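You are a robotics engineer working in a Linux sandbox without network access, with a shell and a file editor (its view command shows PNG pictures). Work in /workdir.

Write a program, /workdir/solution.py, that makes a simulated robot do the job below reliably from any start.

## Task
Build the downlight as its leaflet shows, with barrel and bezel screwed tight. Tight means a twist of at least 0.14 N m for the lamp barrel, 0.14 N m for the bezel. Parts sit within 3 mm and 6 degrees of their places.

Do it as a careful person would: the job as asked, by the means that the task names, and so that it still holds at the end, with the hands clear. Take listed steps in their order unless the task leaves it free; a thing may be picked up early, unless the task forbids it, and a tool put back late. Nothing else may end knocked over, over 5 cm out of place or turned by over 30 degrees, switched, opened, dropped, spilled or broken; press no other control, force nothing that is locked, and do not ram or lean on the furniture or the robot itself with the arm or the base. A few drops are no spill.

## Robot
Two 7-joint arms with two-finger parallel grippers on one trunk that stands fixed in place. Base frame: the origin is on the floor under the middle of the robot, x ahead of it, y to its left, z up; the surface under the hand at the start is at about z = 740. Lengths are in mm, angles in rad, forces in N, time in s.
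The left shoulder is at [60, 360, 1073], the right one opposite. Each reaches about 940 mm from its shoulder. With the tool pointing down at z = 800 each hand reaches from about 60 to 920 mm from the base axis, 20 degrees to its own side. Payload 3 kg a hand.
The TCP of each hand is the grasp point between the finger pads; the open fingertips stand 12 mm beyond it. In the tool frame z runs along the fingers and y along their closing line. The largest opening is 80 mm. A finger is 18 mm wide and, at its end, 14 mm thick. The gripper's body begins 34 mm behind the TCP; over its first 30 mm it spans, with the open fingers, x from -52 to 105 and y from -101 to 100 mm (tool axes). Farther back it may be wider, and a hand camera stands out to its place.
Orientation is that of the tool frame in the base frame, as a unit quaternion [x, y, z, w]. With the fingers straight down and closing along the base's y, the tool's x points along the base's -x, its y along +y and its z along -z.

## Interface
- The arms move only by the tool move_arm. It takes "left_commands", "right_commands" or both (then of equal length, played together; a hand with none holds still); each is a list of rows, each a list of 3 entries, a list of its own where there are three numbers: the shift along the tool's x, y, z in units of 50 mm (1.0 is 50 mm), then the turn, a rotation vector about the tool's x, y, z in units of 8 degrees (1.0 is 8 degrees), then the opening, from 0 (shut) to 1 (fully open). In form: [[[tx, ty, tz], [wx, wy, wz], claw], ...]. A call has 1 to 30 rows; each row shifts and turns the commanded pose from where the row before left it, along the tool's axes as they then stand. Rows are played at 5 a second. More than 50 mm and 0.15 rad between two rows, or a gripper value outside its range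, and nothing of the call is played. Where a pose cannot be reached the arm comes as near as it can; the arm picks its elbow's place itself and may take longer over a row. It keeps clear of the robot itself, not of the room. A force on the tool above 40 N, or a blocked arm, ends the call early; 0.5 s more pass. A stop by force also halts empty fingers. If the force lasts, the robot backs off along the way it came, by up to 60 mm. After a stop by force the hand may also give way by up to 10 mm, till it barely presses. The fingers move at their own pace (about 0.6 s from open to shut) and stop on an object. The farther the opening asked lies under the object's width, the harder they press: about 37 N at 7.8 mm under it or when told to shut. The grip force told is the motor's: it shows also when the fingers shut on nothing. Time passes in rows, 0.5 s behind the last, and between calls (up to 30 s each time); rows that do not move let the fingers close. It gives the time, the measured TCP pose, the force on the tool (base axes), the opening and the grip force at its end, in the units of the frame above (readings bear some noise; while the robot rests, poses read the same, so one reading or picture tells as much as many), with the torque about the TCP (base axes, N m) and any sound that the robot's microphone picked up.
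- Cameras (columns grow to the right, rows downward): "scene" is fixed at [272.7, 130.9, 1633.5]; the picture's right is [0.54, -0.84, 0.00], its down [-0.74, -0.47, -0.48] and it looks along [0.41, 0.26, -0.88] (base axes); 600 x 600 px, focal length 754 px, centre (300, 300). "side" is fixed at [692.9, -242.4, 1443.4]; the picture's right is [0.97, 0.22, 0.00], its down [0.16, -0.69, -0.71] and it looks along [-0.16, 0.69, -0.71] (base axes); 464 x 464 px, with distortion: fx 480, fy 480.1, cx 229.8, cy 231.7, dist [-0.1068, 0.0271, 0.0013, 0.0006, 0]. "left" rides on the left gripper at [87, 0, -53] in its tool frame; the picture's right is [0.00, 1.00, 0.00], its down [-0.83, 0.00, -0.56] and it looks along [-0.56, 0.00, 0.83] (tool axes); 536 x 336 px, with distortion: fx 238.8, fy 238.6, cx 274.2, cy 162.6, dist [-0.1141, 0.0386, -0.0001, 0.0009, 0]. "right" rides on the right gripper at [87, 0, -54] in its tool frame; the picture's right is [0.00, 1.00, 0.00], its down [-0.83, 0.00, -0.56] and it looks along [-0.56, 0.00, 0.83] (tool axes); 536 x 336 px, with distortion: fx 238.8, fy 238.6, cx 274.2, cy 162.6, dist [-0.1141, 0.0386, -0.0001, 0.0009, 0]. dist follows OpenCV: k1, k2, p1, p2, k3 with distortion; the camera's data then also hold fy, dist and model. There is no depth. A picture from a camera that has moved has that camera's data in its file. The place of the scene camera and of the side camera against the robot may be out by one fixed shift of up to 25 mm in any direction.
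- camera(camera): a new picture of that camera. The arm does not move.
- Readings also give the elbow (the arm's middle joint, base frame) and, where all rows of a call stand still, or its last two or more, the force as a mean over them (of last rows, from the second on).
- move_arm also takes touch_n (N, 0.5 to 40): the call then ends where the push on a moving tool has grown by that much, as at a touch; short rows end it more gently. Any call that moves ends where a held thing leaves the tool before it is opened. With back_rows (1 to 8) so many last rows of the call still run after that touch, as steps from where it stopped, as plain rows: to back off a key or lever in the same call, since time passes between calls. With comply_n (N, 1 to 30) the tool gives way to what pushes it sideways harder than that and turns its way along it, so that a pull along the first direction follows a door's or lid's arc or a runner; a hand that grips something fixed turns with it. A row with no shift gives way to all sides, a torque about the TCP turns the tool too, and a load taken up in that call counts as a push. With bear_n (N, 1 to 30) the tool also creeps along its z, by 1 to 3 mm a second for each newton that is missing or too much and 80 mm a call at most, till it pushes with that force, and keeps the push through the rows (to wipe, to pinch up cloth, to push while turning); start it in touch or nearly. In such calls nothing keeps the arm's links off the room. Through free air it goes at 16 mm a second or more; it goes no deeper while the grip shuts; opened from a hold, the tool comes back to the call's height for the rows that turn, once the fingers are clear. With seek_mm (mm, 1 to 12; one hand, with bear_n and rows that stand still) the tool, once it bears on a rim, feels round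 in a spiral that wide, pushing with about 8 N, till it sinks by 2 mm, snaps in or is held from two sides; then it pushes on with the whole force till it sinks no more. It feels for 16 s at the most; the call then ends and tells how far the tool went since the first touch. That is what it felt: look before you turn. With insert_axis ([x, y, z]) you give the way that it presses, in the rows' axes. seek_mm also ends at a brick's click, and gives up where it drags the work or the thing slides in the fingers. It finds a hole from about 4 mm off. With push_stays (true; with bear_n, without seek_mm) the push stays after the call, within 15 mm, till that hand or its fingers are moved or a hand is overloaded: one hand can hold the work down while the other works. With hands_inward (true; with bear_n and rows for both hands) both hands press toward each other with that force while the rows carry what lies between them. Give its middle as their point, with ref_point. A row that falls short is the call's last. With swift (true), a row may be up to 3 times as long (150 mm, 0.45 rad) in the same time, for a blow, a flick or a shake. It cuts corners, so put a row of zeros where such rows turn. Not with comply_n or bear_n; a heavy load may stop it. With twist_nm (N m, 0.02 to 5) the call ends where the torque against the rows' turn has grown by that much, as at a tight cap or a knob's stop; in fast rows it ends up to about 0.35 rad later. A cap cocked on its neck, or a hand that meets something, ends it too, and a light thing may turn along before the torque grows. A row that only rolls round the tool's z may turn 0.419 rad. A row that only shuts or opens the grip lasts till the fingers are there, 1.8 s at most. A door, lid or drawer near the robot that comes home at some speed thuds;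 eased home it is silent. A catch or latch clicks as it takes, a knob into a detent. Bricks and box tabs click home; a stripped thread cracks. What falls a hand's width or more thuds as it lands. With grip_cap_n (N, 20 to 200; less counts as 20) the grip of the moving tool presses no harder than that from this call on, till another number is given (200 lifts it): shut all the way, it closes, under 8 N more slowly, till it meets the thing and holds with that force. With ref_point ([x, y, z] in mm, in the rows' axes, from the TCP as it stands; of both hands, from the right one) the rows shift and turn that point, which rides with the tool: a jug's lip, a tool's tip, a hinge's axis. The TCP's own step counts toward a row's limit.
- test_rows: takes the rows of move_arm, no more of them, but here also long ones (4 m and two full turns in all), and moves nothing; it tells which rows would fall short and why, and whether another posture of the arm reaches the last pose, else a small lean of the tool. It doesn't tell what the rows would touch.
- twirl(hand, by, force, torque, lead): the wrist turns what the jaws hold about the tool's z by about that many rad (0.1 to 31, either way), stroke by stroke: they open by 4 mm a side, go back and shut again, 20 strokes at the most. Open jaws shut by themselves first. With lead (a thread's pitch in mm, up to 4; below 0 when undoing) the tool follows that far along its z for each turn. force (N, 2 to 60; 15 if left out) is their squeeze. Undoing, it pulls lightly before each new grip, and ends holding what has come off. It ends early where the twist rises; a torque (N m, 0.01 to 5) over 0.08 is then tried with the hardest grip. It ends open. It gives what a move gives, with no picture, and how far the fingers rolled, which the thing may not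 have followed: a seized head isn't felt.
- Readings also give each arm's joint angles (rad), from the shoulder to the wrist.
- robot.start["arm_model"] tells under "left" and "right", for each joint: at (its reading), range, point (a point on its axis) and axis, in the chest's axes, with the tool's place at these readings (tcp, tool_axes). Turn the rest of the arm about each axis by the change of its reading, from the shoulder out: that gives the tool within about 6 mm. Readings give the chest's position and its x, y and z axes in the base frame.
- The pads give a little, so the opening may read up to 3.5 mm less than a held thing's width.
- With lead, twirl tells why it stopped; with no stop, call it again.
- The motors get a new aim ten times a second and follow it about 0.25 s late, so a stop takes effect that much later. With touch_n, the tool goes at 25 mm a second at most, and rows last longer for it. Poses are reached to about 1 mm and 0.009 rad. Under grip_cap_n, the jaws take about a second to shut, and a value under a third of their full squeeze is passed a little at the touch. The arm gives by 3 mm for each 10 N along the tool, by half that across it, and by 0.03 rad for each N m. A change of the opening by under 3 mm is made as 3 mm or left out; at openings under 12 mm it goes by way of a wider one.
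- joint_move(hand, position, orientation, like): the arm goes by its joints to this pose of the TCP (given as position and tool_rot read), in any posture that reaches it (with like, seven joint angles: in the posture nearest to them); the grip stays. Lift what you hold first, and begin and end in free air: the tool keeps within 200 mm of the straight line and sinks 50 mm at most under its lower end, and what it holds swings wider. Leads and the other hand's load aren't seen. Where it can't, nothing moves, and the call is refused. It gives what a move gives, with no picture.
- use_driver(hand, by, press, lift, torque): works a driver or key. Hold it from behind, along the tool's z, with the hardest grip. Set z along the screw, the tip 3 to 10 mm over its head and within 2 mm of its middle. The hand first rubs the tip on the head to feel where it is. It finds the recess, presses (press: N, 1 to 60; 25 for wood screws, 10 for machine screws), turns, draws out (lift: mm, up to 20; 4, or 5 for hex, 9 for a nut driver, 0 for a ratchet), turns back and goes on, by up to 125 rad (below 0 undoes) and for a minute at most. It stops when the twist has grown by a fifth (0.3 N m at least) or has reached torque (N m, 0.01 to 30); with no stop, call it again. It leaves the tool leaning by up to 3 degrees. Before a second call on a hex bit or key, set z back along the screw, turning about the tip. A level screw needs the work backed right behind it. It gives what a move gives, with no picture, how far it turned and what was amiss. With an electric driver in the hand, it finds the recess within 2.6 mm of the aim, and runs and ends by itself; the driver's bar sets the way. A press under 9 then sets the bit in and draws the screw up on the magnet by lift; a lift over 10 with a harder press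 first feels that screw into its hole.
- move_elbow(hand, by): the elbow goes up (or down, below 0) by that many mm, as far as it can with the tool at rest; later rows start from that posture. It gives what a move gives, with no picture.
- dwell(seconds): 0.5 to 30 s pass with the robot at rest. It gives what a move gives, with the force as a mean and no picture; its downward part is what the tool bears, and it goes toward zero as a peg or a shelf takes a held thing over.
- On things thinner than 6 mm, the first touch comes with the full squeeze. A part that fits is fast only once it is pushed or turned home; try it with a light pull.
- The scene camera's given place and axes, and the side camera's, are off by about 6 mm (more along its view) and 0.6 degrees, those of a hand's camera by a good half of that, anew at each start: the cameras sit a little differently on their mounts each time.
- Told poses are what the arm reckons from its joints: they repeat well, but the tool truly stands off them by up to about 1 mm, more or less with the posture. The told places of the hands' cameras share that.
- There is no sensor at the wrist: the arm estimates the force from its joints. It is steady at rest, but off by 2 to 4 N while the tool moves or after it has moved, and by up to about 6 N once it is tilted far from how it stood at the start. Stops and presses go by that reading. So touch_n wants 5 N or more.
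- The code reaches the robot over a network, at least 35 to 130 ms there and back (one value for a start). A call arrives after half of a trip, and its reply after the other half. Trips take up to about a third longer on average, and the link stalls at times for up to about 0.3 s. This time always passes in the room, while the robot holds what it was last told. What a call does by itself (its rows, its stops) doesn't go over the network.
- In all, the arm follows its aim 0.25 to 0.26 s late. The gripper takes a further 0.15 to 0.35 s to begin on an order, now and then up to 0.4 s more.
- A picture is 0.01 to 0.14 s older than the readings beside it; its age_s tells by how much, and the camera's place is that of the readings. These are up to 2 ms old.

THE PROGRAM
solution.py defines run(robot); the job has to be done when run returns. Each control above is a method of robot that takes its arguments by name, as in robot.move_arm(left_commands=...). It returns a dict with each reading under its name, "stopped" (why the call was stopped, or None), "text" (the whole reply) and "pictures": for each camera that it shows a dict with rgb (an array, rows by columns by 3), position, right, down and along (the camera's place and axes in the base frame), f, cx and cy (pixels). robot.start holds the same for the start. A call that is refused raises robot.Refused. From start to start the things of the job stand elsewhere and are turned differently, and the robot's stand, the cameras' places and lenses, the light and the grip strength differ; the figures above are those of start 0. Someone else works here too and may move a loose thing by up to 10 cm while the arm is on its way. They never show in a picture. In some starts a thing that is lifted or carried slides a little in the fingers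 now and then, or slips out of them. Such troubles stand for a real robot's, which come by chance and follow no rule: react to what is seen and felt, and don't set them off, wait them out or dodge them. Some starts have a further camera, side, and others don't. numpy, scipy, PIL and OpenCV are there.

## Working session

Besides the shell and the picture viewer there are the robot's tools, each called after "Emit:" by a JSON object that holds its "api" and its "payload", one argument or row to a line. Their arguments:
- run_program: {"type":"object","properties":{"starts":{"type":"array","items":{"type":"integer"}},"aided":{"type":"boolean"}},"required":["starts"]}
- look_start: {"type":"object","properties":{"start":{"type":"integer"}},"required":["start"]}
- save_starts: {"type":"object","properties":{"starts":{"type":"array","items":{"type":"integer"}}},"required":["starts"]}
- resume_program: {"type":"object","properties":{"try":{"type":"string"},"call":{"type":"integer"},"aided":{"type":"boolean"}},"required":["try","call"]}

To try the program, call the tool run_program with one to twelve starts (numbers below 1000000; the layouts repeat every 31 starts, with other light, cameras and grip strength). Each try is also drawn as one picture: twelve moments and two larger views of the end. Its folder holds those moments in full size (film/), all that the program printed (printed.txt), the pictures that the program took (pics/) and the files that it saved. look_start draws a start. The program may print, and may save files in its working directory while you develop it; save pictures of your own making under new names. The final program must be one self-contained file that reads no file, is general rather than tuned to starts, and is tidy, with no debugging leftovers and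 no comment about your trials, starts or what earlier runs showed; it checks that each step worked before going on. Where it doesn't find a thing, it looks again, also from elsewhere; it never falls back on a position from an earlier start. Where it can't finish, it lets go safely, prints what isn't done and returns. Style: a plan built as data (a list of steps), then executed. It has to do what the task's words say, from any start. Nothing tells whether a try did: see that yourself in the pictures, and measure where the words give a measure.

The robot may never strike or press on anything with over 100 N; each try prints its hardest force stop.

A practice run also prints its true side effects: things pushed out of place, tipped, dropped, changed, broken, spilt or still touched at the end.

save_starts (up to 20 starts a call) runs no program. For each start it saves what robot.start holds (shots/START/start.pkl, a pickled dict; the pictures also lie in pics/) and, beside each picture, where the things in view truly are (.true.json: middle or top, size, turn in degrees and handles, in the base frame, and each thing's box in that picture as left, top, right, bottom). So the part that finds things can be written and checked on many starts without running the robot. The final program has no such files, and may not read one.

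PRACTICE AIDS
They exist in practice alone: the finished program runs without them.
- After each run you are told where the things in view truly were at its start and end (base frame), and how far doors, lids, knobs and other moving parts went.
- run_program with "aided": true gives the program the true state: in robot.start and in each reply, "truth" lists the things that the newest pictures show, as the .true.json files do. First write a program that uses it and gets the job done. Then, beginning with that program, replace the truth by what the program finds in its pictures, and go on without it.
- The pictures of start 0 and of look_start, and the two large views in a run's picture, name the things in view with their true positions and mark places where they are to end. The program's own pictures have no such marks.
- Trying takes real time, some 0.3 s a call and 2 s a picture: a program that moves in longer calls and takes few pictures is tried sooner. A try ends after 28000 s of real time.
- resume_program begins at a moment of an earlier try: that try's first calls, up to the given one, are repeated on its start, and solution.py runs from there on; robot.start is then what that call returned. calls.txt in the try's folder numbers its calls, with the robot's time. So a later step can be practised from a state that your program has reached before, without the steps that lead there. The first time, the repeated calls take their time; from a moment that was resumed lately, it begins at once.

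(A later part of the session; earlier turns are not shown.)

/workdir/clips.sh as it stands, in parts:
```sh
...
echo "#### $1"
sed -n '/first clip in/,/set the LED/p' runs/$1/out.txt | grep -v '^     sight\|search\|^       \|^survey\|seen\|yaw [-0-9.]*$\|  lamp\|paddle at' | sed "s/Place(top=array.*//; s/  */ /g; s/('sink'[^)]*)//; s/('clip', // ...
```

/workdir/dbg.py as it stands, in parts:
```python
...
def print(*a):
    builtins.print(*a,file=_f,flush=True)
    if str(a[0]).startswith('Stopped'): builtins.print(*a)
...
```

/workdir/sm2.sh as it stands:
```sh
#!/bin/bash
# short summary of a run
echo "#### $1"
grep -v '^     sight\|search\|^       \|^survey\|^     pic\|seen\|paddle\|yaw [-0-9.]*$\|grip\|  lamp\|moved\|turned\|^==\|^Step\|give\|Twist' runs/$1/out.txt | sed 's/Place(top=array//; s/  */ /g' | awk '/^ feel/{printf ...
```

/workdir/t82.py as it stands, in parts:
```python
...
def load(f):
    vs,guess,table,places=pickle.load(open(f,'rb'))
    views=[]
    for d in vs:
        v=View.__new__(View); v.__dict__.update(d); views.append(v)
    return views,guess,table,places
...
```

Emit:
{"api": "run_program", "payload": {
  "starts": [1,2,3,4,7,8,9,10],
  "aided": true
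}}

```text
start 1: the program ran to its end; ended at 309 s after 227 calls; force stops 0; side effects: none; picture: runs/073_start1/film.png
truly, at the start (base frame, mm): heat sink middle [562.0, 192.0, 763.0], turned -54.0 degrees; led module middle [585.0, 308.0, 744.0], turned -151.0 degrees; spring clip middle [750.0, 499.0, 754.0], turned -63.0 degrees; spring clip middle [715.0, 567.0, 754.0], turned 117.0 degrees; reflector middle [519.0, 330.0, 750.0], turned 87.0 degrees; frosted lens middle [775.0, 352.0, 746.0], turned -76.0 degrees; lamp barrel middle [634.0, 445.0, 757.0], turned -132.0 degrees; bezel middle [781.0, 256.0, 750.0], turned -163.0 degrees; blue plug middle [538.0, 78.0, 746.0], turned 90.0 degrees; red plug middle [590.0, 78.0, 746.0], turned 90.0 degrees; green plug middle [642.0, 78.0, 746.0], turned 90.0 degrees; yellow plug middle [694.0, 78.0, 746.0], turned 90.0 degrees
truly, at the end (base frame, mm): heat sink middle [651.0, 329.0, 763.0], turned 54.0 degrees; led module middle [549.0, 312.0, 744.0], turned -147.0 degrees; spring clip middle [750.0, 499.0, 754.0], turned -63.0 degrees; spring clip middle [715.0, 567.0, 754.0], turned 117.0 degrees; reflector middle [512.0, 333.0, 750.0], turned 81.0 degrees; frosted lens middle [775.0, 352.0, 746.0], turned -76.0 degrees; lamp barrel middle [634.0, 445.0, 757.0], turned -132.0 degrees; bezel middle [781.0, 256.0, 750.0], turned -163.0 degrees; clip holder middle [732.0, 533.0, 748.0], turned -63.0 degrees; green plug middle [642.0, 78.0, 746.0], turned 90.0 degrees; yellow plug middle [694.0, 78.0, 746.0], turned 90.0 degrees; red plug middle [590.0, 78.0, 746.0], turned 90.0 degrees; blue plug middle [538.0, 78.0, 746.0], turned 90.0 degrees; downlight leaflet middle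 [1006.0, 375.0, 873.0], turned -83.0 degrees; brown mailer left inner wall middle [643.0, -477.0, 741.0], turned to 0.0 degrees (shut 90.0, open 0.0); brown mailer left front ear middle [556.0, -566.0, 741.0], turned to -0.0 degrees (shut 90.0, open 0.0)
truly, parts that move: brown mailer left inner wall turns from 90 (shut) to 0 (open) degrees: 0 at the start, 0 to 0 on the way, 0 at the end; brown mailer left wall top turns from 90 (shut) to 0 (open) degrees: 0 at the start, 0 to 0 on the way, 0 at the end; brown mailer left front ear turns from 90 (shut) to 0 (open) degrees: -0 at the start, -0 to -0 on the way, -0 at the end

start 2: the program ran to its end; ended at 118 s after 81 calls; force stops 0; side effects: none; picture: runs/073_start2/film.png
truly, at the start (base frame, mm): heat sink middle [634.0, 307.0, 763.0], turned -150.0 degrees; led module middle [641.0, 227.0, 744.0], turned 75.0 degrees; spring clip middle [778.0, 339.0, 754.0], turned -57.0 degrees; spring clip middle [737.0, 404.0, 754.0], turned 123.0 degrees; reflector middle [607.0, 58.0, 750.0], turned 119.0 degrees; frosted lens middle [735.0, 175.0, 746.0], turned -84.0 degrees; lamp barrel middle [492.0, 272.0, 757.0], turned 101.0 degrees; bezel middle [708.0, 77.0, 750.0], turned 153.0 degrees; red plug middle [540.0, -22.0, 746.0], turned 90.0 degrees; green plug middle [592.0, -22.0, 746.0], turned 90.0 degrees; blue plug middle [488.0, -22.0, 746.0], turned 90.0 degrees; yellow plug middle [644.0, -22.0, 746.0], turned 90.0 degrees
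truly, at the end (base frame, mm): heat sink middle [633.0, 201.0, 765.0], turned -151.0 degrees; led module middle [676.0, 205.0, 744.0], turned 77.0 degrees; spring clip middle [778.0, 339.0, 754.0], turned -57.0 degrees; spring clip middle [737.0, 404.0, 754.0], turned 123.0 degrees; reflector middle [607.0, 58.0, 750.0], turned 119.0 degrees; frosted lens middle [735.0, 175.0, 746.0], turned -84.0 degrees; lamp barrel middle [492.0, 272.0, 757.0], turned 101.0 degrees; bezel middle [708.0, 77.0, 750.0], turned 153.0 degrees; yellow plug middle [644.0, -22.0, 746.0], turned 90.0 degrees; green plug middle [592.0, -22.0, 746.0], turned 90.0 degrees; red plug middle [540.0, -22.0, 746.0], turned 90.0 degrees; blue plug middle [488.0, -22.0, 746.0], turned 90.0 degrees; clip holder middle [757.0, 372.0, 748.0], turned -57.0 degrees; downlight leaflet middle [960.0, 279.0, 873.0], turned -89.0 degrees
Stopped CRASH Traceback (most recent call last):
  File "solution.py", line 994, in survey
    self.pick_out(views)
    ~~~~~~~~~~~~~^^^^^^^
  File "solution.py", line 1002, in pick_out
    self.pick_out_round(views, held)
    ~~~~~~~~~~~~~~~~~~~^^^^^^^^^^^^^
  File "solution.py", line 1023, in pick_out_round
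    raise Lost(f"the {part.name} is not to be seen")
<run_path>.Lost: the LED module is not to be seen

During handling of the above exception, another exception occurred:

Traceback (most recent call last):
  File "solution.py", line 1850, in run
    try: _run(_Spy(robot))
         ~~~~^^^^^^^^^^^^^
  File "solution.py", line 1823, in run
    b.survey()
    ~~~~~~~~^^
  File "solution.py", line 997, in survey
    self.pick_out(views + self.overview(SIDES))
    ~~~~~~~~~~~~~^^^^^^^^^^^^^^^^^^^^^^^^^^^^^^
  File "solution.py", line 1002, in pick_out
    self.pick_out_round(views, held)
    ~~~~~~~~~~~~~~~~~~~^^^^^^^^^^^^^
  File "solution.py", line 1023, in pick_out_round
    raise Lost(f"the {part.name} is not to be seen")
<run_path>.Lost: the LED module is not to be seen

start 3: the program ran to its end; ended at 355 s after 280 calls; force stops 0; side effects: none; picture: runs/073_start3/film.png
truly, at the start (base frame, mm): heat sink middle [501.0, 361.0, 763.0], turned 11.0 degrees; led module middle [420.0, 363.0, 744.0], turned 168.0 degrees; spring clip middle [597.0, 288.0, 754.0], turned -87.0 degrees; spring clip middle [593.0, 365.0, 754.0], turned 93.0 degrees; reflector middle [450.0, 197.0, 750.0], turned -122.0 degrees; frosted lens middle [470.0, 515.0, 746.0], turned 8.0 degrees; lamp barrel middle [602.0, 479.0, 757.0], turned 57.0 degrees; bezel middle [698.0, 318.0, 750.0], turned -75.0 degrees; green plug middle [542.0, 28.0, 746.0], turned 90.0 degrees; red plug middle [490.0, 28.0, 746.0], turned 90.0 degrees; yellow plug middle [594.0, 28.0, 746.0], turned 90.0 degrees; blue plug middle [438.0, 28.0, 746.0], turned 90.0 degrees; clip holder middle [595.0, 326.0, 748.0], turned -87.0 degrees
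truly, at the end (base frame, mm): heat sink middle [503.0, 392.0, 763.0], turned -90.0 degrees; led module middle [410.0, 357.0, 744.0], turned 167.0 degrees; spring clip middle [597.0, 288.0, 754.0], turned -87.0 degrees; spring clip middle [593.0, 365.0, 754.0], turned 93.0 degrees; reflector middle [450.0, 197.0, 750.0], turned -122.0 degrees; frosted lens middle [470.0, 515.0, 746.0], turned 8.0 degrees; lamp barrel middle [602.0, 479.0, 757.0], turned 57.0 degrees; bezel middle [698.0, 318.0, 750.0], turned -75.0 degrees; clip holder middle [595.0, 326.0, 748.0], turned -87.0 degrees; red plug middle [490.0, 28.0, 746.0], turned 90.0 degrees; green plug middle [542.0, 28.0, 746.0], turned 90.0 degrees; blue plug middle [438.0, 28.0, 746.0], turned 90.0 degrees; yellow plug middle [594.0, 28.0, 746.0], turned 90.0 degrees; brown mailer left inner wall middle [543.0, -527.0, 741.0], turned to 0.0 degrees (shut 90.0, open 0.0); downlight leaflet middle [926.0, 334.0, 873.0], turned -74.0 degrees; brown mailer left wall top middle [543.0, -564.0, 741.0], turned to 0.0 degrees (shut 90.0, open 0.0)
truly, parts that move: brown mailer left inner wall turns from 90 (shut) to 0 (open) degrees: 0 at the start, 0 to 0 on the way, 0 at the end; brown mailer left wall top turns from 90 (shut) to 0 (open) degrees: 0 at the start, 0 to 0 on the way, 0 at the end

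start 4: the program ran to its end; ended at 63 s after 47 calls; force stops 0; side effects: none; picture: runs/073_start4/film.png
truly, at the start (base frame, mm): heat sink middle [341.0, 242.0, 763.0], turned 131.0 degrees; led module middle [527.0, 623.0, 744.0], turned 165.0 degrees; spring clip middle [537.0, 477.0, 754.0], turned -90.0 degrees; spring clip middle [537.0, 554.0, 754.0], turned 90.0 degrees; reflector middle [402.0, 557.0, 750.0], turned 74.0 degrees; frosted lens middle [619.0, 511.0, 746.0], turned 30.0 degrees; lamp barrel middle [587.0, 282.0, 757.0], turned -70.0 degrees; bezel middle [424.0, 391.0, 750.0], turned -156.0 degrees; red plug middle [390.0, 128.0, 746.0], turned 90.0 degrees; green plug middle [442.0, 128.0, 746.0], turned 90.0 degrees; blue plug middle [338.0, 128.0, 746.0], turned 90.0 degrees; yellow plug middle [494.0, 128.0, 746.0], turned 90.0 degrees; clip holder middle [537.0, 516.0, 748.0], turned -90.0 degrees
truly, at the end (base frame, mm): heat sink middle [369.0, 243.0, 765.0], turned -138.0 degrees; led module middle [527.0, 623.0, 744.0], turned 165.0 degrees; spring clip middle [537.0, 477.0, 754.0], turned -90.0 degrees; spring clip middle [537.0, 554.0, 754.0], turned 90.0 degrees; reflector middle [402.0, 557.0, 750.0], turned 74.0 degrees; frosted lens middle [619.0, 511.0, 746.0], turned 30.0 degrees; lamp barrel middle [587.0, 282.0, 757.0], turned -70.0 degrees; bezel middle [424.0, 391.0, 750.0], turned -156.0 degrees; red plug middle [390.0, 128.0, 746.0], turned 90.0 degrees; green plug middle [442.0, 128.0, 746.0], turned 90.0 degrees; blue plug middle [338.0, 128.0, 746.0], turned 90.0 degrees; yellow plug middle [494.0, 128.0, 746.0], turned 90.0 degrees; clip holder middle [537.0, 516.0, 748.0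], turned -90.0 degrees; socket lid middle [622.0, -405.0, 794.0], turned to -0.0 degrees (shut 0.0, open 115.0); brown mailer left inner wall middle [443.0, -427.0, 741.0], turned to 0.0 degrees (shut 90.0, open 0.0); brown mailer left wall top middle [443.0, -464.0, 741.0], turned to 0.0 degrees (shut 90.0, open 0.0)
truly, parts that move: socket lid turns from 0 (shut) to 115 (open) degrees: -0 at the start, -0 to -0 on the way, -0 at the end; brown mailer left inner wall turns from 90 (shut) to 0 (open) degrees: 0 at the start, 0 to 0 on the way, 0 at the end; brown mailer left wall top turns from 90 (shut) to 0 (open) degrees: 0 at the start, 0 to 0 on the way, 0 at the end; brown mailer left outer wall turns from 90 (shut) to 0 (open) degrees: -0 at the start, -0 to -0 on the way, -0 at the end; brown mailer left back ear turns from 90 (shut) to 0 (open) degrees: 0 at the start, 0 to 0 on the way, 0 at the end
Stopped CRASH Traceback (most recent call last):
  File "solution.py", line 1850, in run
    try: _run(_Spy(robot))
         ~~~~^^^^^^^^^^^^^
  File "solution.py", line 1809, in run
    b.pilot.travel(at_height(spot, rng.uniform(65, 90)), [posture[0], -56, posture[2]])
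    ~~~~~~~~~~~~~~^^^^^^^^^^^^^^^^^^^^^^^^^^^^^^^^^^^^^^^^^^^^^^^^^^^^^^^^^^^^^^^^^^^^^
  File "solution.py", line 506, in travel
    hand.hop(pose, joints)
    ~~~~~~~~^^^^^^^^^^^^^^
  File "solution.py", line 316, in hop
    if not self.went_through(reply):
           ~~~~~~~~~~~~~~~~~^^^^^^^
  File "solution.py", line 278, in went_through
    raise Lost(f"the {name} slips out of the fingers")
<run_path>.Lost: the heat sink slips out of the fingers

start 7: the program ran to its end; ended at 413 s after 307 calls; force stops 0; side effects: none; picture: runs/073_start7/film.png
truly, at the start (base frame, mm): heat sink middle [511.0, 74.0, 763.0], turned 85.0 degrees; led module middle [783.0, 183.0, 744.0], turned 84.0 degrees; spring clip middle [746.0, 324.0, 754.0], turned -112.0 degrees; spring clip middle [775.0, 394.0, 754.0], turned 68.0 degrees; reflector middle [583.0, 156.0, 750.0], turned 93.0 degrees; frosted lens middle [774.0, 253.0, 746.0], turned -5.0 degrees; lamp barrel middle [616.0, 301.0, 757.0], turned -152.0 degrees; bezel middle [528.0, 442.0, 750.0], turned -101.0 degrees; blue plug middle [488.0, -22.0, 746.0], turned 90.0 degrees; red plug middle [540.0, -22.0, 746.0], turned 90.0 degrees; green plug middle [592.0, -22.0, 746.0], turned 90.0 degrees; yellow plug middle [644.0, -22.0, 746.0], turned 90.0 degrees
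truly, at the end (base frame, mm): heat sink middle [520.0, 260.0, 763.0], turned -38.0 degrees; led module middle [783.0, 183.0, 744.0], turned 84.0 degrees; spring clip middle [746.0, 324.0, 754.0], turned -112.0 degrees; spring clip middle [775.0, 394.0, 754.0], turned 68.0 degrees; reflector middle [583.0, 156.0, 750.0], turned 93.0 degrees; frosted lens middle [774.0, 253.0, 746.0], turned -5.0 degrees; lamp barrel middle [616.0, 301.0, 757.0], turned -152.0 degrees; bezel middle [528.0, 442.0, 750.0], turned -101.0 degrees; clip holder middle [761.0, 359.0, 748.0], turned -112.0 degrees; red plug middle [540.0, -22.0, 746.0], turned 90.0 degrees; blue plug middle [488.0, -22.0, 746.0], turned 90.0 degrees; green plug middle [592.0, -22.0, 746.0], turned 90.0 degrees; yellow plug middle [644.0, -22.0, 746.0], turned 90.0 degrees; downlight leaflet middle [963.0, 292.0, 873.0], turned -80.0 degrees

start 8: the program ran to its end; ended at 393 s after 284 calls; force stops 0; side effects: none; picture: runs/073_start8/film.png
truly, at the start (base frame, mm): heat sink middle [607.0, 96.0, 763.0], turned 169.0 degrees; led module middle [486.0, 74.0, 744.0], turned -103.0 degrees; spring clip middle [521.0, 318.0, 754.0], turned -75.0 degrees; spring clip middle [501.0, 392.0, 754.0], turned 105.0 degrees; reflector middle [529.0, 205.0, 750.0], turned -109.0 degrees; frosted lens middle [302.0, 66.0, 746.0], turned -66.0 degrees; lamp barrel middle [298.0, 309.0, 757.0], turned 128.0 degrees; bezel middle [399.0, 140.0, 750.0], turned -167.0 degrees; yellow plug middle [444.0, -22.0, 746.0], turned 90.0 degrees; green plug middle [392.0, -22.0, 746.0], turned 90.0 degrees; red plug middle [340.0, -22.0, 746.0], turned 90.0 degrees; blue plug middle [288.0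, -22.0, 746.0], turned 90.0 degrees; clip holder middle [511.0, 355.0, 748.0], turned -75.0 degrees; wiring chart middle [807.0, -215.0, 933.0], turned -90.0 degrees
truly, at the end (base frame, mm): heat sink middle [424.0, 199.0, 765.0], turned -127.0 degrees; led module middle [486.0, 74.0, 744.0], turned -103.0 degrees; spring clip middle [521.0, 318.0, 754.0], turned -75.0 degrees; spring clip middle [501.0, 392.0, 754.0], turned 105.0 degrees; reflector middle [529.0, 205.0, 750.0], turned -109.0 degrees; frosted lens middle [302.0, 66.0, 746.0], turned -66.0 degrees; lamp barrel middle [298.0, 309.0, 757.0], turned 128.0 degrees; bezel middle [398.0, 137.0, 751.0], turned -167.0 degrees; clip holder middle [511.0, 355.0, 748.0], turned -75.0 degrees; yellow plug middle [444.0, -22.0, 746.0], turned 90.0 degrees; green plug middle [392.0, -22.0, 746.0], turned 90.0 degrees; red plug middle [340.0, -22.0, 746.0], turned 90.0 degrees; blue plug middle [288.0, -22.0, 746.0], turned 90.0 degrees; downlight leaflet middle [770.0, 287.0, 873.0], turned -86.0 degrees; socket lid middle [572.0, -555.0, 794.0], turned to -0.0 degrees (shut 0.0, open 115.0); red sample socket middle [568.0, -555.0, 768.0], turned -90.0 degrees
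truly, parts that move: socket lid turns from 0 (shut) to 115 (open) degrees: -0 at the start, -0 to -0 on the way, -0 at the end
Stopped CRASH Traceback (most recent call last):
  File "solution.py", line 1850, in run
    try: _run(_Spy(robot))
         ~~~~^^^^^^^^^^^^^
  File "solution.py", line 1824, in run
    b.persist(Builder.make_room, ())
    ~~~~~~~~~^^^^^^^^^^^^^^^^^^^^^^^
  File "solution.py", line 1260, in persist
    raise Failed(reason)
<run_path>.Failed: something is in the way to the heat sink

start 9: the program ran to its end; ended at 312 s after 246 calls; force stops 0; side effects: none; picture: runs/073_start9/film.png
truly, at the start (base frame, mm): heat sink middle [634.0, 298.0, 763.0], turned 104.0 degrees; led module middle [503.0, 196.0, 744.0], turned 178.0 degrees; spring clip middle [768.0, 363.0, 754.0], turned -77.0 degrees; spring clip middle [750.0, 438.0, 754.0], turned 103.0 degrees; reflector middle [418.0, 437.0, 750.0], turned -67.0 degrees; frosted lens middle [580.0, 220.0, 746.0], turned -115.0 degrees; lamp barrel middle [578.0, 472.0, 757.0], turned 138.0 degrees; bezel middle [532.0, 111.0, 750.0], turned -170.0 degrees; blue plug middle [438.0, 28.0, 746.0], turned 90.0 degrees; red plug middle [490.0, 28.0, 746.0], turned 90.0 degrees; green plug middle [542.0, 28.0, 746.0], turned 90.0 degrees; yellow plug middle [594.0, 28.0, 746.0], turned 90.0 degrees
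truly, at the end (base frame, mm): heat sink middle [642.0, 359.0, 763.0], turned 158.0 degrees; led module middle [503.0, 196.0, 744.0], turned 178.0 degrees; spring clip middle [768.0, 363.0, 754.0], turned -77.0 degrees; spring clip middle [750.0, 438.0, 754.0], turned 103.0 degrees; reflector middle [418.0, 437.0, 750.0], turned -67.0 degrees; frosted lens middle [580.0, 220.0, 746.0], turned -115.0 degrees; lamp barrel middle [578.0, 472.0, 757.0], turned 138.0 degrees; bezel middle [532.0, 111.0, 750.0], turned -170.0 degrees; clip holder middle [759.0, 401.0, 748.0], turned -77.0 degrees; downlight leaflet middle [912.0, 286.0, 873.0], turned -89.0 degrees; yellow plug middle [594.0, 28.0, 746.0], turned 90.0 degrees; green plug middle [542.0, 28.0, 746.0], turned 90.0 degrees; red plug middle [490.0, 28.0, 746.0], turned 90.0 degrees; blue plug middle [438.0, 28.0, 746.0], turned 90.0 degrees; brown mailer left inner wall middle [543.0, -527.0, 741.0], turned to 0.0 degrees (shut 90.0, open 0.0); brown mailer left wall top middle [543.0, -564.0, 741.0], turned to 0.0 degrees (shut 90.0, open 0.0)
truly, parts that move: brown mailer left inner wall turns from 90 (shut) to 0 (open) degrees: 0 at the start, 0 to 0 on the way, 0 at the end; brown mailer left wall top turns from 90 (shut) to 0 (open) degrees: 0 at the start, 0 to 0 on the way, 0 at the end; socket lid turns from 0 (shut) to 115 (open) degrees: -0 at the start, -0 to -0 on the way, -0 at the end

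start 10: the program ran to its end; ended at 303 s after 235 calls; force stops 0; side effects: none; picture: runs/073_start10/film.png
truly, at the start (base frame, mm): heat sink middle [497.0, 58.0, 763.0], turned 55.0 degrees; led module middle [544.0, 311.0, 744.0], turned -106.0 degrees; spring clip middle [620.0, 336.0, 754.0], turned -100.0 degrees; spring clip middle [634.0, 411.0, 754.0], turned 80.0 degrees; reflector middle [410.0, 251.0, 750.0], turned 79.0 degrees; frosted lens middle [376.0, 466.0, 746.0], turned 139.0 degrees; lamp barrel middle [625.0, 500.0, 757.0], turned -176.0 degrees; bezel middle [564.0, 206.0, 750.0], turned 66.0 degrees; clip holder middle [627.0, 373.0, 748.0], turned -100.0 degrees; blue plug middle [388.0, -22.0, 746.0], turned 90.0 degrees; red plug middle [440.0, -22.0, 746.0], turned 90.0 degrees; green plug middle [492.0, -22.0, 746.0], turned 90.0 degrees; yellow plug middle [544.0, -22.0, 746.0], turned 90.0 degrees
truly, at the end (base frame, mm): heat sink middle [431.0, 355.0, 763.0], turned -84.0 degrees; led module middle [544.0, 311.0, 744.0], turned -106.0 degrees; spring clip middle [620.0, 336.0, 754.0], turned -100.0 degrees; spring clip middle [634.0, 411.0, 754.0], turned 80.0 degrees; reflector middle [410.0, 251.0, 750.0], turned 79.0 degrees; frosted lens middle [376.0, 466.0, 746.0], turned 139.0 degrees; lamp barrel middle [625.0, 500.0, 757.0], turned -176.0 degrees; bezel middle [564.0, 206.0, 750.0], turned 66.0 degrees; clip holder middle [627.0, 373.0, 748.0], turned -100.0 degrees; red plug middle [440.0, -22.0, 746.0], turned 90.0 degrees; blue plug middle [388.0, -22.0, 746.0], turned 90.0 degrees; green plug middle [492.0, -22.0, 746.0], turned 90.0 degrees; yellow plug middle [544.0,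 -22.0, 746.0], turned 90.0 degrees; downlight leaflet middle [857.0, 273.0, 873.0], turned -81.0 degrees; brown mailer left inner wall middle [493.0, -577.0, 741.0], turned to 0.0 degrees (shut 90.0, open 0.0); socket lid middle [672.0, -555.0, 794.0], turned to -0.0 degrees (shut 0.0, open 115.0)
truly, parts that move: socket lid turns from 0 (shut) to 115 (open) degrees: -0 at the start, -0 to -0 on the way, -0 at the end; brown mailer left inner wall turns from 90 (shut) to 0 (open) degrees: 0 at the start, 0 to 0 on the way, 0 at the end
```

```bash
cd /workdir && for s in 1 3 7 8 9 10; do ./sm2.sh 073_start$s | grep -v "^room\|^mount\|stray\|upright?\|^$\|travel gap" | sed 's/Lie(height=//; s/, tilt=0,//; s/the commanded.*//' | cut -c1-130; done; grep "search\|again" runs/073_start2/out.txt | tail -12
```

```text
#### 073_start1
take heat sink [ 0. 0. -0.5] lay down [682.53 304. 740. ] [75. 0. -0.5]
 fits [(-10274, 151, 90), (-10269, 150, 90), (-10260, 152, 90), (-10258, 152, 90), (-10253, 152, 90), (-10182, 148, 90), (-9588, -
FLIP
examined heat sink ([605.56, 365.12, 780. ]), yaw=331.3701945267852, lie=0 roll=90))
seize heat sink 0 [-28.63 0. -0.5 ] 62 26
lay down [657.53 329. 740. ] [-45. 0. -0.5]
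 fits [(-12593, -107, 180), (-12593, 72, 180), (-12578, -105, 180), (-12578, 74, 180), (-12573, -109, 180), (-12573, 70, 180), (-1
examined heat sink ([646.41, 333.57, 780. ]), yaw=72.07385067618829, lie=0 roll=180))
seize heat sink 0 [ 0. 0. -0.5] 62 20.0
lay down [657.53 329. 740. ] [-45. 0. -0.5]
examined heat sink ([651.28, 328.56, 780. ]), yaw=0.0, lie=20 roll=0))
site [5.0, 23.0, 11.0, 4.0, 19.0, -1.0] (array([662.53, 314. , 780. ]), 90) 20.0
DONE ([650.88, 328.67, 780. ]), yaw=54.42420840172052, lie=20 roll=0))
#### 073_start3
 Looking again: the heat sink is not where it was.
take heat sink [ 0. 0. -0.5]  STOP move_arm stopped in row 3 (left hand): the held thing left the tool; 
 Looking again: the heat sink slips out of the fingers.
examined heat sink ([521.08, 322.04, 780. ]), yaw=0.0, lie=20 roll=0))
take heat sink [ 0. 0. -0.5]  STOP move_arm stopped in row 5 (left hand): the held thing left the tool; 
 Looking again: the heat sink slips out of the fingers.
examined heat sink ([510.76, 315.84, 780. ]), yaw=0.0, lie=20 roll=0))
take heat sink [ 0. 0. -0.5] lay down [502.18 427. 740. ] [ 0. 0. -0.5]
 fits [(-9438, 123, 90), (-9408, 122, 90), (-9394, 122, 90), (-9385, 121, 90), (-9375, 121, 90), (-9351, 119, 90), (-8906, -60, 90
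examined heat sink ([483.11, 388.16, 780. ]), yaw=123.15059154069623, lie=0 roll=90))
seize heat sink 0 [123.15 -10. -0.5 ] 62 26
lay down [502.18 427. 740. ] [ 0. -10. -0.9]
 STOP joint_move stopped (left hand): the held thing left the tool; 
 Looking again: the heat sink slips out of the fingers.
examined heat sink ([526.07, 418.8 , 780. ]), yaw=0.0, lie=20 roll=0))
site [6.0, -10.0, -22.0, -17.0, -31.0, -8.0] (array([502.18, 392. , 780. ]), 90) 20.0
take heat sink [ 0. 0. -0.5] DONE ([502.33, 392.01, 780. ]), yaw=89.55289588019647, lie=20 roll=0))
#### 073_start7
take heat sink [ 0. 0. -0.5]  STOP move_arm stopped in row 1 (left hand): the held thing left the tool; 
 Looking again: the heat sink slips out of the fingers.
examined heat sink ([511.79, 83.7 , 780. ]), yaw=0.0, lie=20 roll=0))
take heat sink [ 0. 0. -0.5]  STOP move_arm stopped in row 3 (left hand): the held thing left the tool; 
 Looking again: the heat sink slips out of the fingers.
examined heat sink ([511.59, 85.71, 780. ]), yaw=0.0, lie=20 roll=0))
take heat sink [ 0. 0. -0.5]  Looking again: the heat sink is not where it was.
examined heat sink ([480.72, 175.1 , 780. ]), yaw=0.0, lie=20 roll=0))
take heat sink [ 0. 0. -0.5] lay down [518.45 258. 740. ] [ 0. 0. -0.5]
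 fits [(-10918, -18, 90), (-10907, -19, 90), (-10890, -17, 90), (-10889, -19, 90), (-10875, -18, 90), (-10843, -18, 90), (-9985, 1
FLIP
examined heat sink ([607.79, 225.09, 780. ]), yaw=521.8145903571748, lie=0 roll=90))
seize heat sink 2 [71.81 0. -0.5 ] 40 26
lay down [518.45 258. 740. ] [-120. 0. -0.5]
 fits [(-10839, 150, 90), (-10831, 151, 90), (-10828, 149, 90), (-10823, 152, 90), (-10819, 150, 90), (-10759, 151, 90), (-9956, -
examined heat sink ([531.22, 279.78, 780. ]), yaw=150.88440049781946, lie=0 roll=90))
seize heat sink 0 [-209.12 0. 0.3 ] 62 26
lay down [518.45 258. 740. ] [-120. 0. -0.5]
examined heat sink ([521.06, 260.91, 780. ]), yaw=0.0, lie=20 roll=0))
site [25.0, 10.0, 12.0, -9.0, 23.0, -1.0] (array([523.45, 258. , 780. ]), 90) 20.0
DONE ([521.22, 260.82, 780. ]), yaw=-37.40261520413543, lie=20 roll=0))
#### 073_start8
take heat sink [-75. 0. -0.5] lay down [418.52 254. 740. ] [-60. 0. -0.5]
 fits [(-12669, -123, 180), (-12669, 56, 180), (-12662, -124, 180), (-12662, 55, 180), (-12638, -126, 180), (-12638, 53, 180), (-1
examined heat sink ([420.89, 194.72, 780. ]), yaw=56.774664773072, lie=0 roll=180))
seize heat sink 0 [45. 0. -0.5] 62 20.0
 STOP move_arm stopped in row 3 (left hand): the force on the tool changed by as much as was asked; 
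 Looking again: something is in the way to the heat sink.
 fits [(-12732, -125, 180), (-12732, 54, 180), (-12724, -124, 180), (-12724, 55, 180), (-12705, -124, 180), (-12705, 55, 180), (-1
examined heat sink ([420.81, 194.99, 780. ]), yaw=54.08658023984241, lie=0 roll=180))
seize heat sink 0 [-90. 0. -0.5] 62 20.0
 STOP move_arm stopped in row 3 (left hand): the force on the tool changed by as much as was asked; 
 Looking again: something is in the way to the heat sink.
 fits [(-12696, -122, 180), (-12696, 57, 180), (-12675, -124, 180), (-12675, 55, 180), (-12662, -125, 180), (-12662, -125, 180), (
examined heat sink ([420.63, 195.22, 780. ]), yaw=57.244465890238914, lie=0 roll=180))
seize heat sink 0 [-135. 0. -0.5] 62 20.0
 STOP move_arm stopped in row 3 (left hand): the force on the tool changed by as much as was asked; 
 Looking again: something is in the way to the heat sink.
 fits [(-12833, -122, 180), (-12833, 57, 180), (-12824, -123, 180), (-12824, 56, 180), (-12821, -125, 180), (-12821, 54, 180), (-1
examined heat sink ([421.17, 194.45, 780. ]), yaw=57.15703521551212, lie=0 roll=180))
seize heat sink 0 [ 90. -10. -0.5] 62 20.0
 STOP move_arm stopped in row 3 (left hand): the force on the tool changed by as much as was asked; 
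 Looking again: something is in the way to the heat sink.
 fits [(-12649, -123, 180), (-12649, 56, 180), (-12611, -122, 180), (-12611, 57, 180), (-12608, -122, 180), (-12608, 57, 180), (-1
examined heat sink ([420.8 , 194.57, 780. ]), yaw=56.604548426315674, lie=0 roll=180))
 Looking again: the heat sink is out of reach.
 fits [(-12858, -125, 180), (-12858, 54, 180), (-12853, -125, 180), (-12853, 54, 180), (-12846, -126, 180), (-12846, 53, 180), (-1
examined heat sink ([421.05, 194.95, 780. ]), yaw=54.88333215308977, lie=0 roll=180))
seize heat sink 0 [45. 0. -0.5] 62 20.0
 STOP move_arm stopped in row 3 (left hand): the force on the tool changed by as much as was asked; 
 Looking again: something is in the way to the heat sink.
 fits [(-12745, -124, 180), (-12745, 55, 180), (-12743, -123, 180), (-12743, 56, 180), (-12737, -124, 180), (-12737, 55, 180), (-1
examined heat sink ([421. , 194.8, 780. ]), yaw=55.483118766680406, lie=0 roll=180))
seize heat sink 0 [-90. 0. -0.5] 62 20.0
 STOP move_arm stopped in row 3 (left hand): the force on the tool changed by as much as was asked; 
 Looking again: something is in the way to the heat sink.
 fits [(-12663, -120, 180), (-12663, 59, 180), (-12644, -124, 180), (-12644, 55, 180), (-12642, -126, 180), (-12642, 53, 180), (-1
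examined heat sink ([420.67, 194.73, 780. ]), yaw=59.392249770454306, lie=0 roll=180))
seize heat sink 0 [-135. 0. -0.5] 62 20.0
 STOP move_arm stopped in row 3 (left hand): the force on the tool changed by as much as was asked; 
 Looking again: something is in the way to the heat sink.
Stopped CRASH Traceback (most recent call last):
 File "solution.py", line 1850, in run
 try: _run(_Spy(robot))
 File "solution.py", line 1824, in run
 b.persist(Builder.make_room, ())
 ~~~~~~~~~^^^^^^^^^^^^^^^^^^^^^^^
 File "solution.py", line 1260, in persist
 raise Failed(reason)
<run_path>.Failed: something is in the way to the heat sink
#### 073_start9
take heat sink [ 0. 0. -0.5] lay down [663.06 302. 740. ] [-45. 0. -0.5]
 fits [(-12452, -123, 180), (-12452, 56, 180), (-12444, -121, 180), (-12444, 58, 180), (-12429, -121, 180), (-12429, 58, 180), (-1
examined heat sink ([710.35, 282.35, 780. ]), yaw=56.95642188452599, lie=0 roll=180))
seize heat sink 0 [ 0. 0. -0.5] 62 20.0
lay down [663.06 302. 740. ] [-45. 0. -0.5]
 STOP joint_move stopped (left hand): the held thing left the tool; 
 Looking again: the heat sink slips out of the fingers.
 fits [(-11002, -179, 90), (-10996, -178, 90), (-10996, -178, 90), (-10990, -179, 90), (-10980, -178, 90), (-10971, -179, 90), (-1
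examined heat sink ([639.89, 391.89, 780. ]), yaw=180.0574313510324, lie=0 roll=90))
seize heat sink 0 [-179.94 0. -0.1 ] 62 26
lay down [638.06 352. 740. ] [-120. 0. -0.5]
 STOP move_arm stopped in row 2 (left hand): the held thing left the tool; 
 Looking again: the heat sink slips out of the fingers.
 fits [(-9424, -119, 90), (-9423, -120, 90), (-9404, -119, 90), (-9392, -119, 90), (-9378, -117, 90), (-9375, -118, 90), (-8768, 5
examined heat sink ([646.03, 353.58, 780. ]), yaw=240.05274069788487, lie=0 roll=90))
seize heat sink 0 [-119.95 0. -0.5 ] 62 26
lay down [638.06 352. 740. ] [-120. 0. -0.5]
examined heat sink ([641.7 , 358.94, 780. ]), yaw=0.0, lie=20 roll=0))
site [29.0, 25.0, 17.0, 10.0, 24.0, 10.0] (array([638.06, 362. , 780. ]), 90) 20.0
DONE ([641.79, 358.81, 780. ]), yaw=-21.483500383020157, lie=20 roll=0))
#### 073_start10
take heat sink [ 0. 0. -0.5] lay down [432.54 354. 740. ] [ 0. 0. -0.5]
 fits [(-8184, 93, 90), (-8163, 94, 90), (-8146, 96, 90), (-8132, 94, 90), (-8126, 94, 90), (-8094, 94, 90), (-7663, -81, 90), (-7
FLIP
examined heat sink ([539.87, 381.62, 780. ]), yaw=273.79915153868444, lie=0 roll=90))
seize heat sink 0 [-86.2 0. -0.5] 62 26
lay down [432.54 354. 740. ] [-45. 0. -0.5]
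 fits [(-12987, -107, 180), (-12987, 72, 180), (-12978, -109, 180), (-12978, 70, 180), (-12969, -105, 180), (-12969, 74, 180), (-1
examined heat sink ([421.11, 359.35, 780. ]), yaw=72.56023233140682, lie=0 roll=180))
seize heat sink 0 [ 0. 0. -0.5] 62 20.0
lay down [432.54 354. 740. ] [-30. 0. -0.5]
 Looking again: the heat sink slips out of the fingers.
examined heat sink ([430.93, 354.6 , 780. ]), yaw=0.0, lie=20 roll=0))
site [-2.0, 1.0, 14.0, 26.0, 16.0, 22.0] (array([442.54, 374. , 780. ]), 90) 20.0
DONE ([431.37, 354.73, 780. ]), yaw=-84.20001083187861, lie=20 roll=0))
   search bezel 0.93 [706.5  75.  740. ]
   search barrel 0.86 [492.  271.5 740. ]
   search reflector 0.72 [609.   52.5 740. ]
   search LED module 0.04 [678. 207. 740.]
   search heat sink 0.0 [535.5 499.5 740. ]
   again
   search lens 1.0 [736.5 171.  740. ]
   search bezel 0.97 [705.   79.5 740. ]
   search barrel 0.86 [490.5 270.  740. ]
   search reflector 0.84 [604.5  58.5 740. ]
   search heat sink 0.21 [433.5 -13.5 740. ]
   search LED module 0.17 [676.5 205.5 740. ]
```

```bash
cd /workdir && python3 - <<'E'
import cv2,glob,numpy as np,pickle
rows=[]
for s,sl in ((2,slice(-4,-1)),(8,slice(-3,None))):
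    fs=sorted(glob.glob(f'runs/073_start{s}/pics/*left.png'))[sl]
    rows.append(np.hstack([cv2.imread(f) for f in fs]))
    L=pickle.load(open(f'runs/073_start{s}/log.pkl','rb'))
    print([(t['name'],t['centre'],t['yaw'],t['tilt']) for t in L[-1]['truth'] if t['name'] in('heat sink','led module')])
cv2.imwrite('v.png',np.vstack(rows))
E
grep -B1 -A1 "STOP" runs/073_start8/out.txt | head -3 | cut -c1-250; grep "fits" runs/073_start8/out.txt | head -1
```

```text
[('heat sink', [633.0, 201.0, 765.0], -151.0, 90), ('led module', [676.0, 205.0, 744.0], 77.0, 0)]
[('heat sink', [424.0, 199.0, 765.0], -127.0, 128), ('led module', [486.0, 74.0, 744.0], -103.0, 0)]
seize heat sink 0 [45.   0.  -0.5] 62 20.0
      STOP move_arm stopped in row 3 (left hand): the force on the tool changed by as much as was asked; the commanded pose now lies on the row's line, as far along as the tool got time_s: 106.7 left_position: [421.3, 194.7, 771.0] left_tool_rot: [-0
  Looking again: something is in the way to the heat sink.
   fits [(-12669, -123, 180), (-12669, 56, 180), (-12662, -124, 180), (-12662, 55, 180), (-12638, -126, 180), (-12638, 53, 180), (-12630, -124, 180), (-12630, 55, 180), (-12621, -124, 180), (-12621, 55, 180), (-12618, -124, 180), (-12618, 55, 180), (-12371, -40, 90), (-12358, -43, 90)]
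```

View /workdir/v.png

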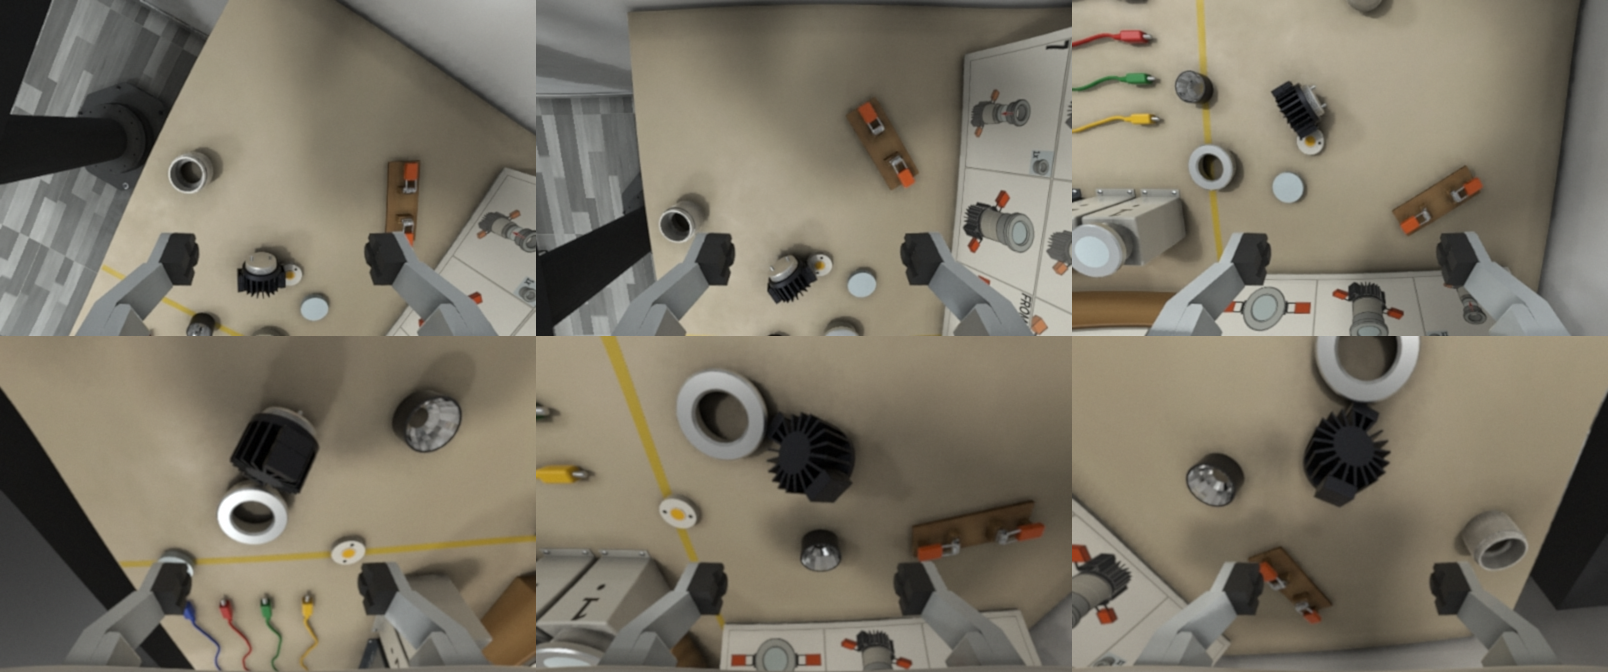

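```bash
cd /workdir && ls && cat build.sh && wc -l src/*.py && ./build.sh && awk 'length>120' solution.py; python3 lint.py | grep -v shadows; wc -l solution.py
```

```text
__pycache__
aim.pkl
body_off.py
body_stuck.py
build.sh
cal.pkl
cal028.pkl
cal2.npy
calls.py
chg.py
clips.sh
data.py
dbg.py
dbg_collect.py
e1.py
e10.py
e11.py
e12.py
e13.py
e2.py
e3.py
e4.py
e5.py
e6.py
e7.py
e8.py
e9.py
ed.py
exp_160.py
exp_check.py
exp_drop.py
exp_drop2.py
exp_dump.py
exp_ends.py
exp_flip.py
exp_over.py
exp_push.py
exp_res.py
exp_rev.py
exp_side.py
exp_sink.py
exp_sink2.py
exp_sinkdata.py
exp_slide.py
exp_stuck.py
exp_wall.py
final_041.py
final_045.py
final_060.py
final_063.py
final_066.py
flipdata.py
lay.py
layouts.txt
lg.sh
lib0.py
lint.py
mkexp.py
mont.py
obs.pkl
out.txt
pics
rect.py
replay.py
runs
shots
show.py
sights.py
slips.py
sm.sh
sm2.sh
solution.py
src
src_v1
src_v2
src_v3
src_v4
src_v5
src_v6
src_v7
src_v8
src_v9
start0
t1.py
t10.py
t11.py
t12.py
t13.py
t14.py
t15.py
t16.py
t17.py
t18.py
t19.py
t2.py
t20.py
t21.py
t22.py
t23.py
t24.py
t25.py
t26.py
t27.py
t28.py
t29.py
t3.py
t30.py
t31.py
t32.py
t33.py
t34.py
t35.py
t36.py
t37.py
t38.py
t39.py
t4.py
t40.py
t41.py
t42.py
t43.py
t44.py
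t45.py
t46.py
t47.py
t48.py
t49.py
t5.py
t50.py
t51.py
t52.py
t53.py
t54.py
t55.py
t56.py
t57.py
t58.py
t59.py
t6.py
t60.py
t61.py
t62.py
t63.py
t64.py
t65.py
t66.py
t67.py
t68.py
t69.py
t7.py
t70.py
t71.py
t72.py
t73.py
t74.py
t8.py
t80.py
t81.py
t82.py
t9.py
v.png
v160.png
vis0.py
vlib.py
#!/bin/bash
# ./build.sh -> final file; ./build.sh dbg.py -> with debug lines and wrapper
cd /workdir
if [ $# = 0 ]; then cat src/[a-z]_*.py | grep -v '#DBG$' > solution.py; else cat src/[a-z]_*.py "$@" > solution.py; fi
python3 -m py_compile solution.py; wc -l solution.py
  154 src/a_head.py
   85 src/b_arm.py
   89 src/c_hand.py
  180 src/d_room.py
   56 src/e_view.py
  220 src/f_find.py
  138 src/g_eye.py
  261 src/h_scout.py
  613 src/i_job.py
 1796 total
1758 solution.py
        """Rolls a round part over on a free place, or only carries it there if it cannot be taken in the way for that."""
                (place.top + side * wall, part.radius, part.top, both_ways(place.yaw + 90), PITCHES) for side in (-1, 1)]
once: ['numpy', 'run']
1758 solution.py
```

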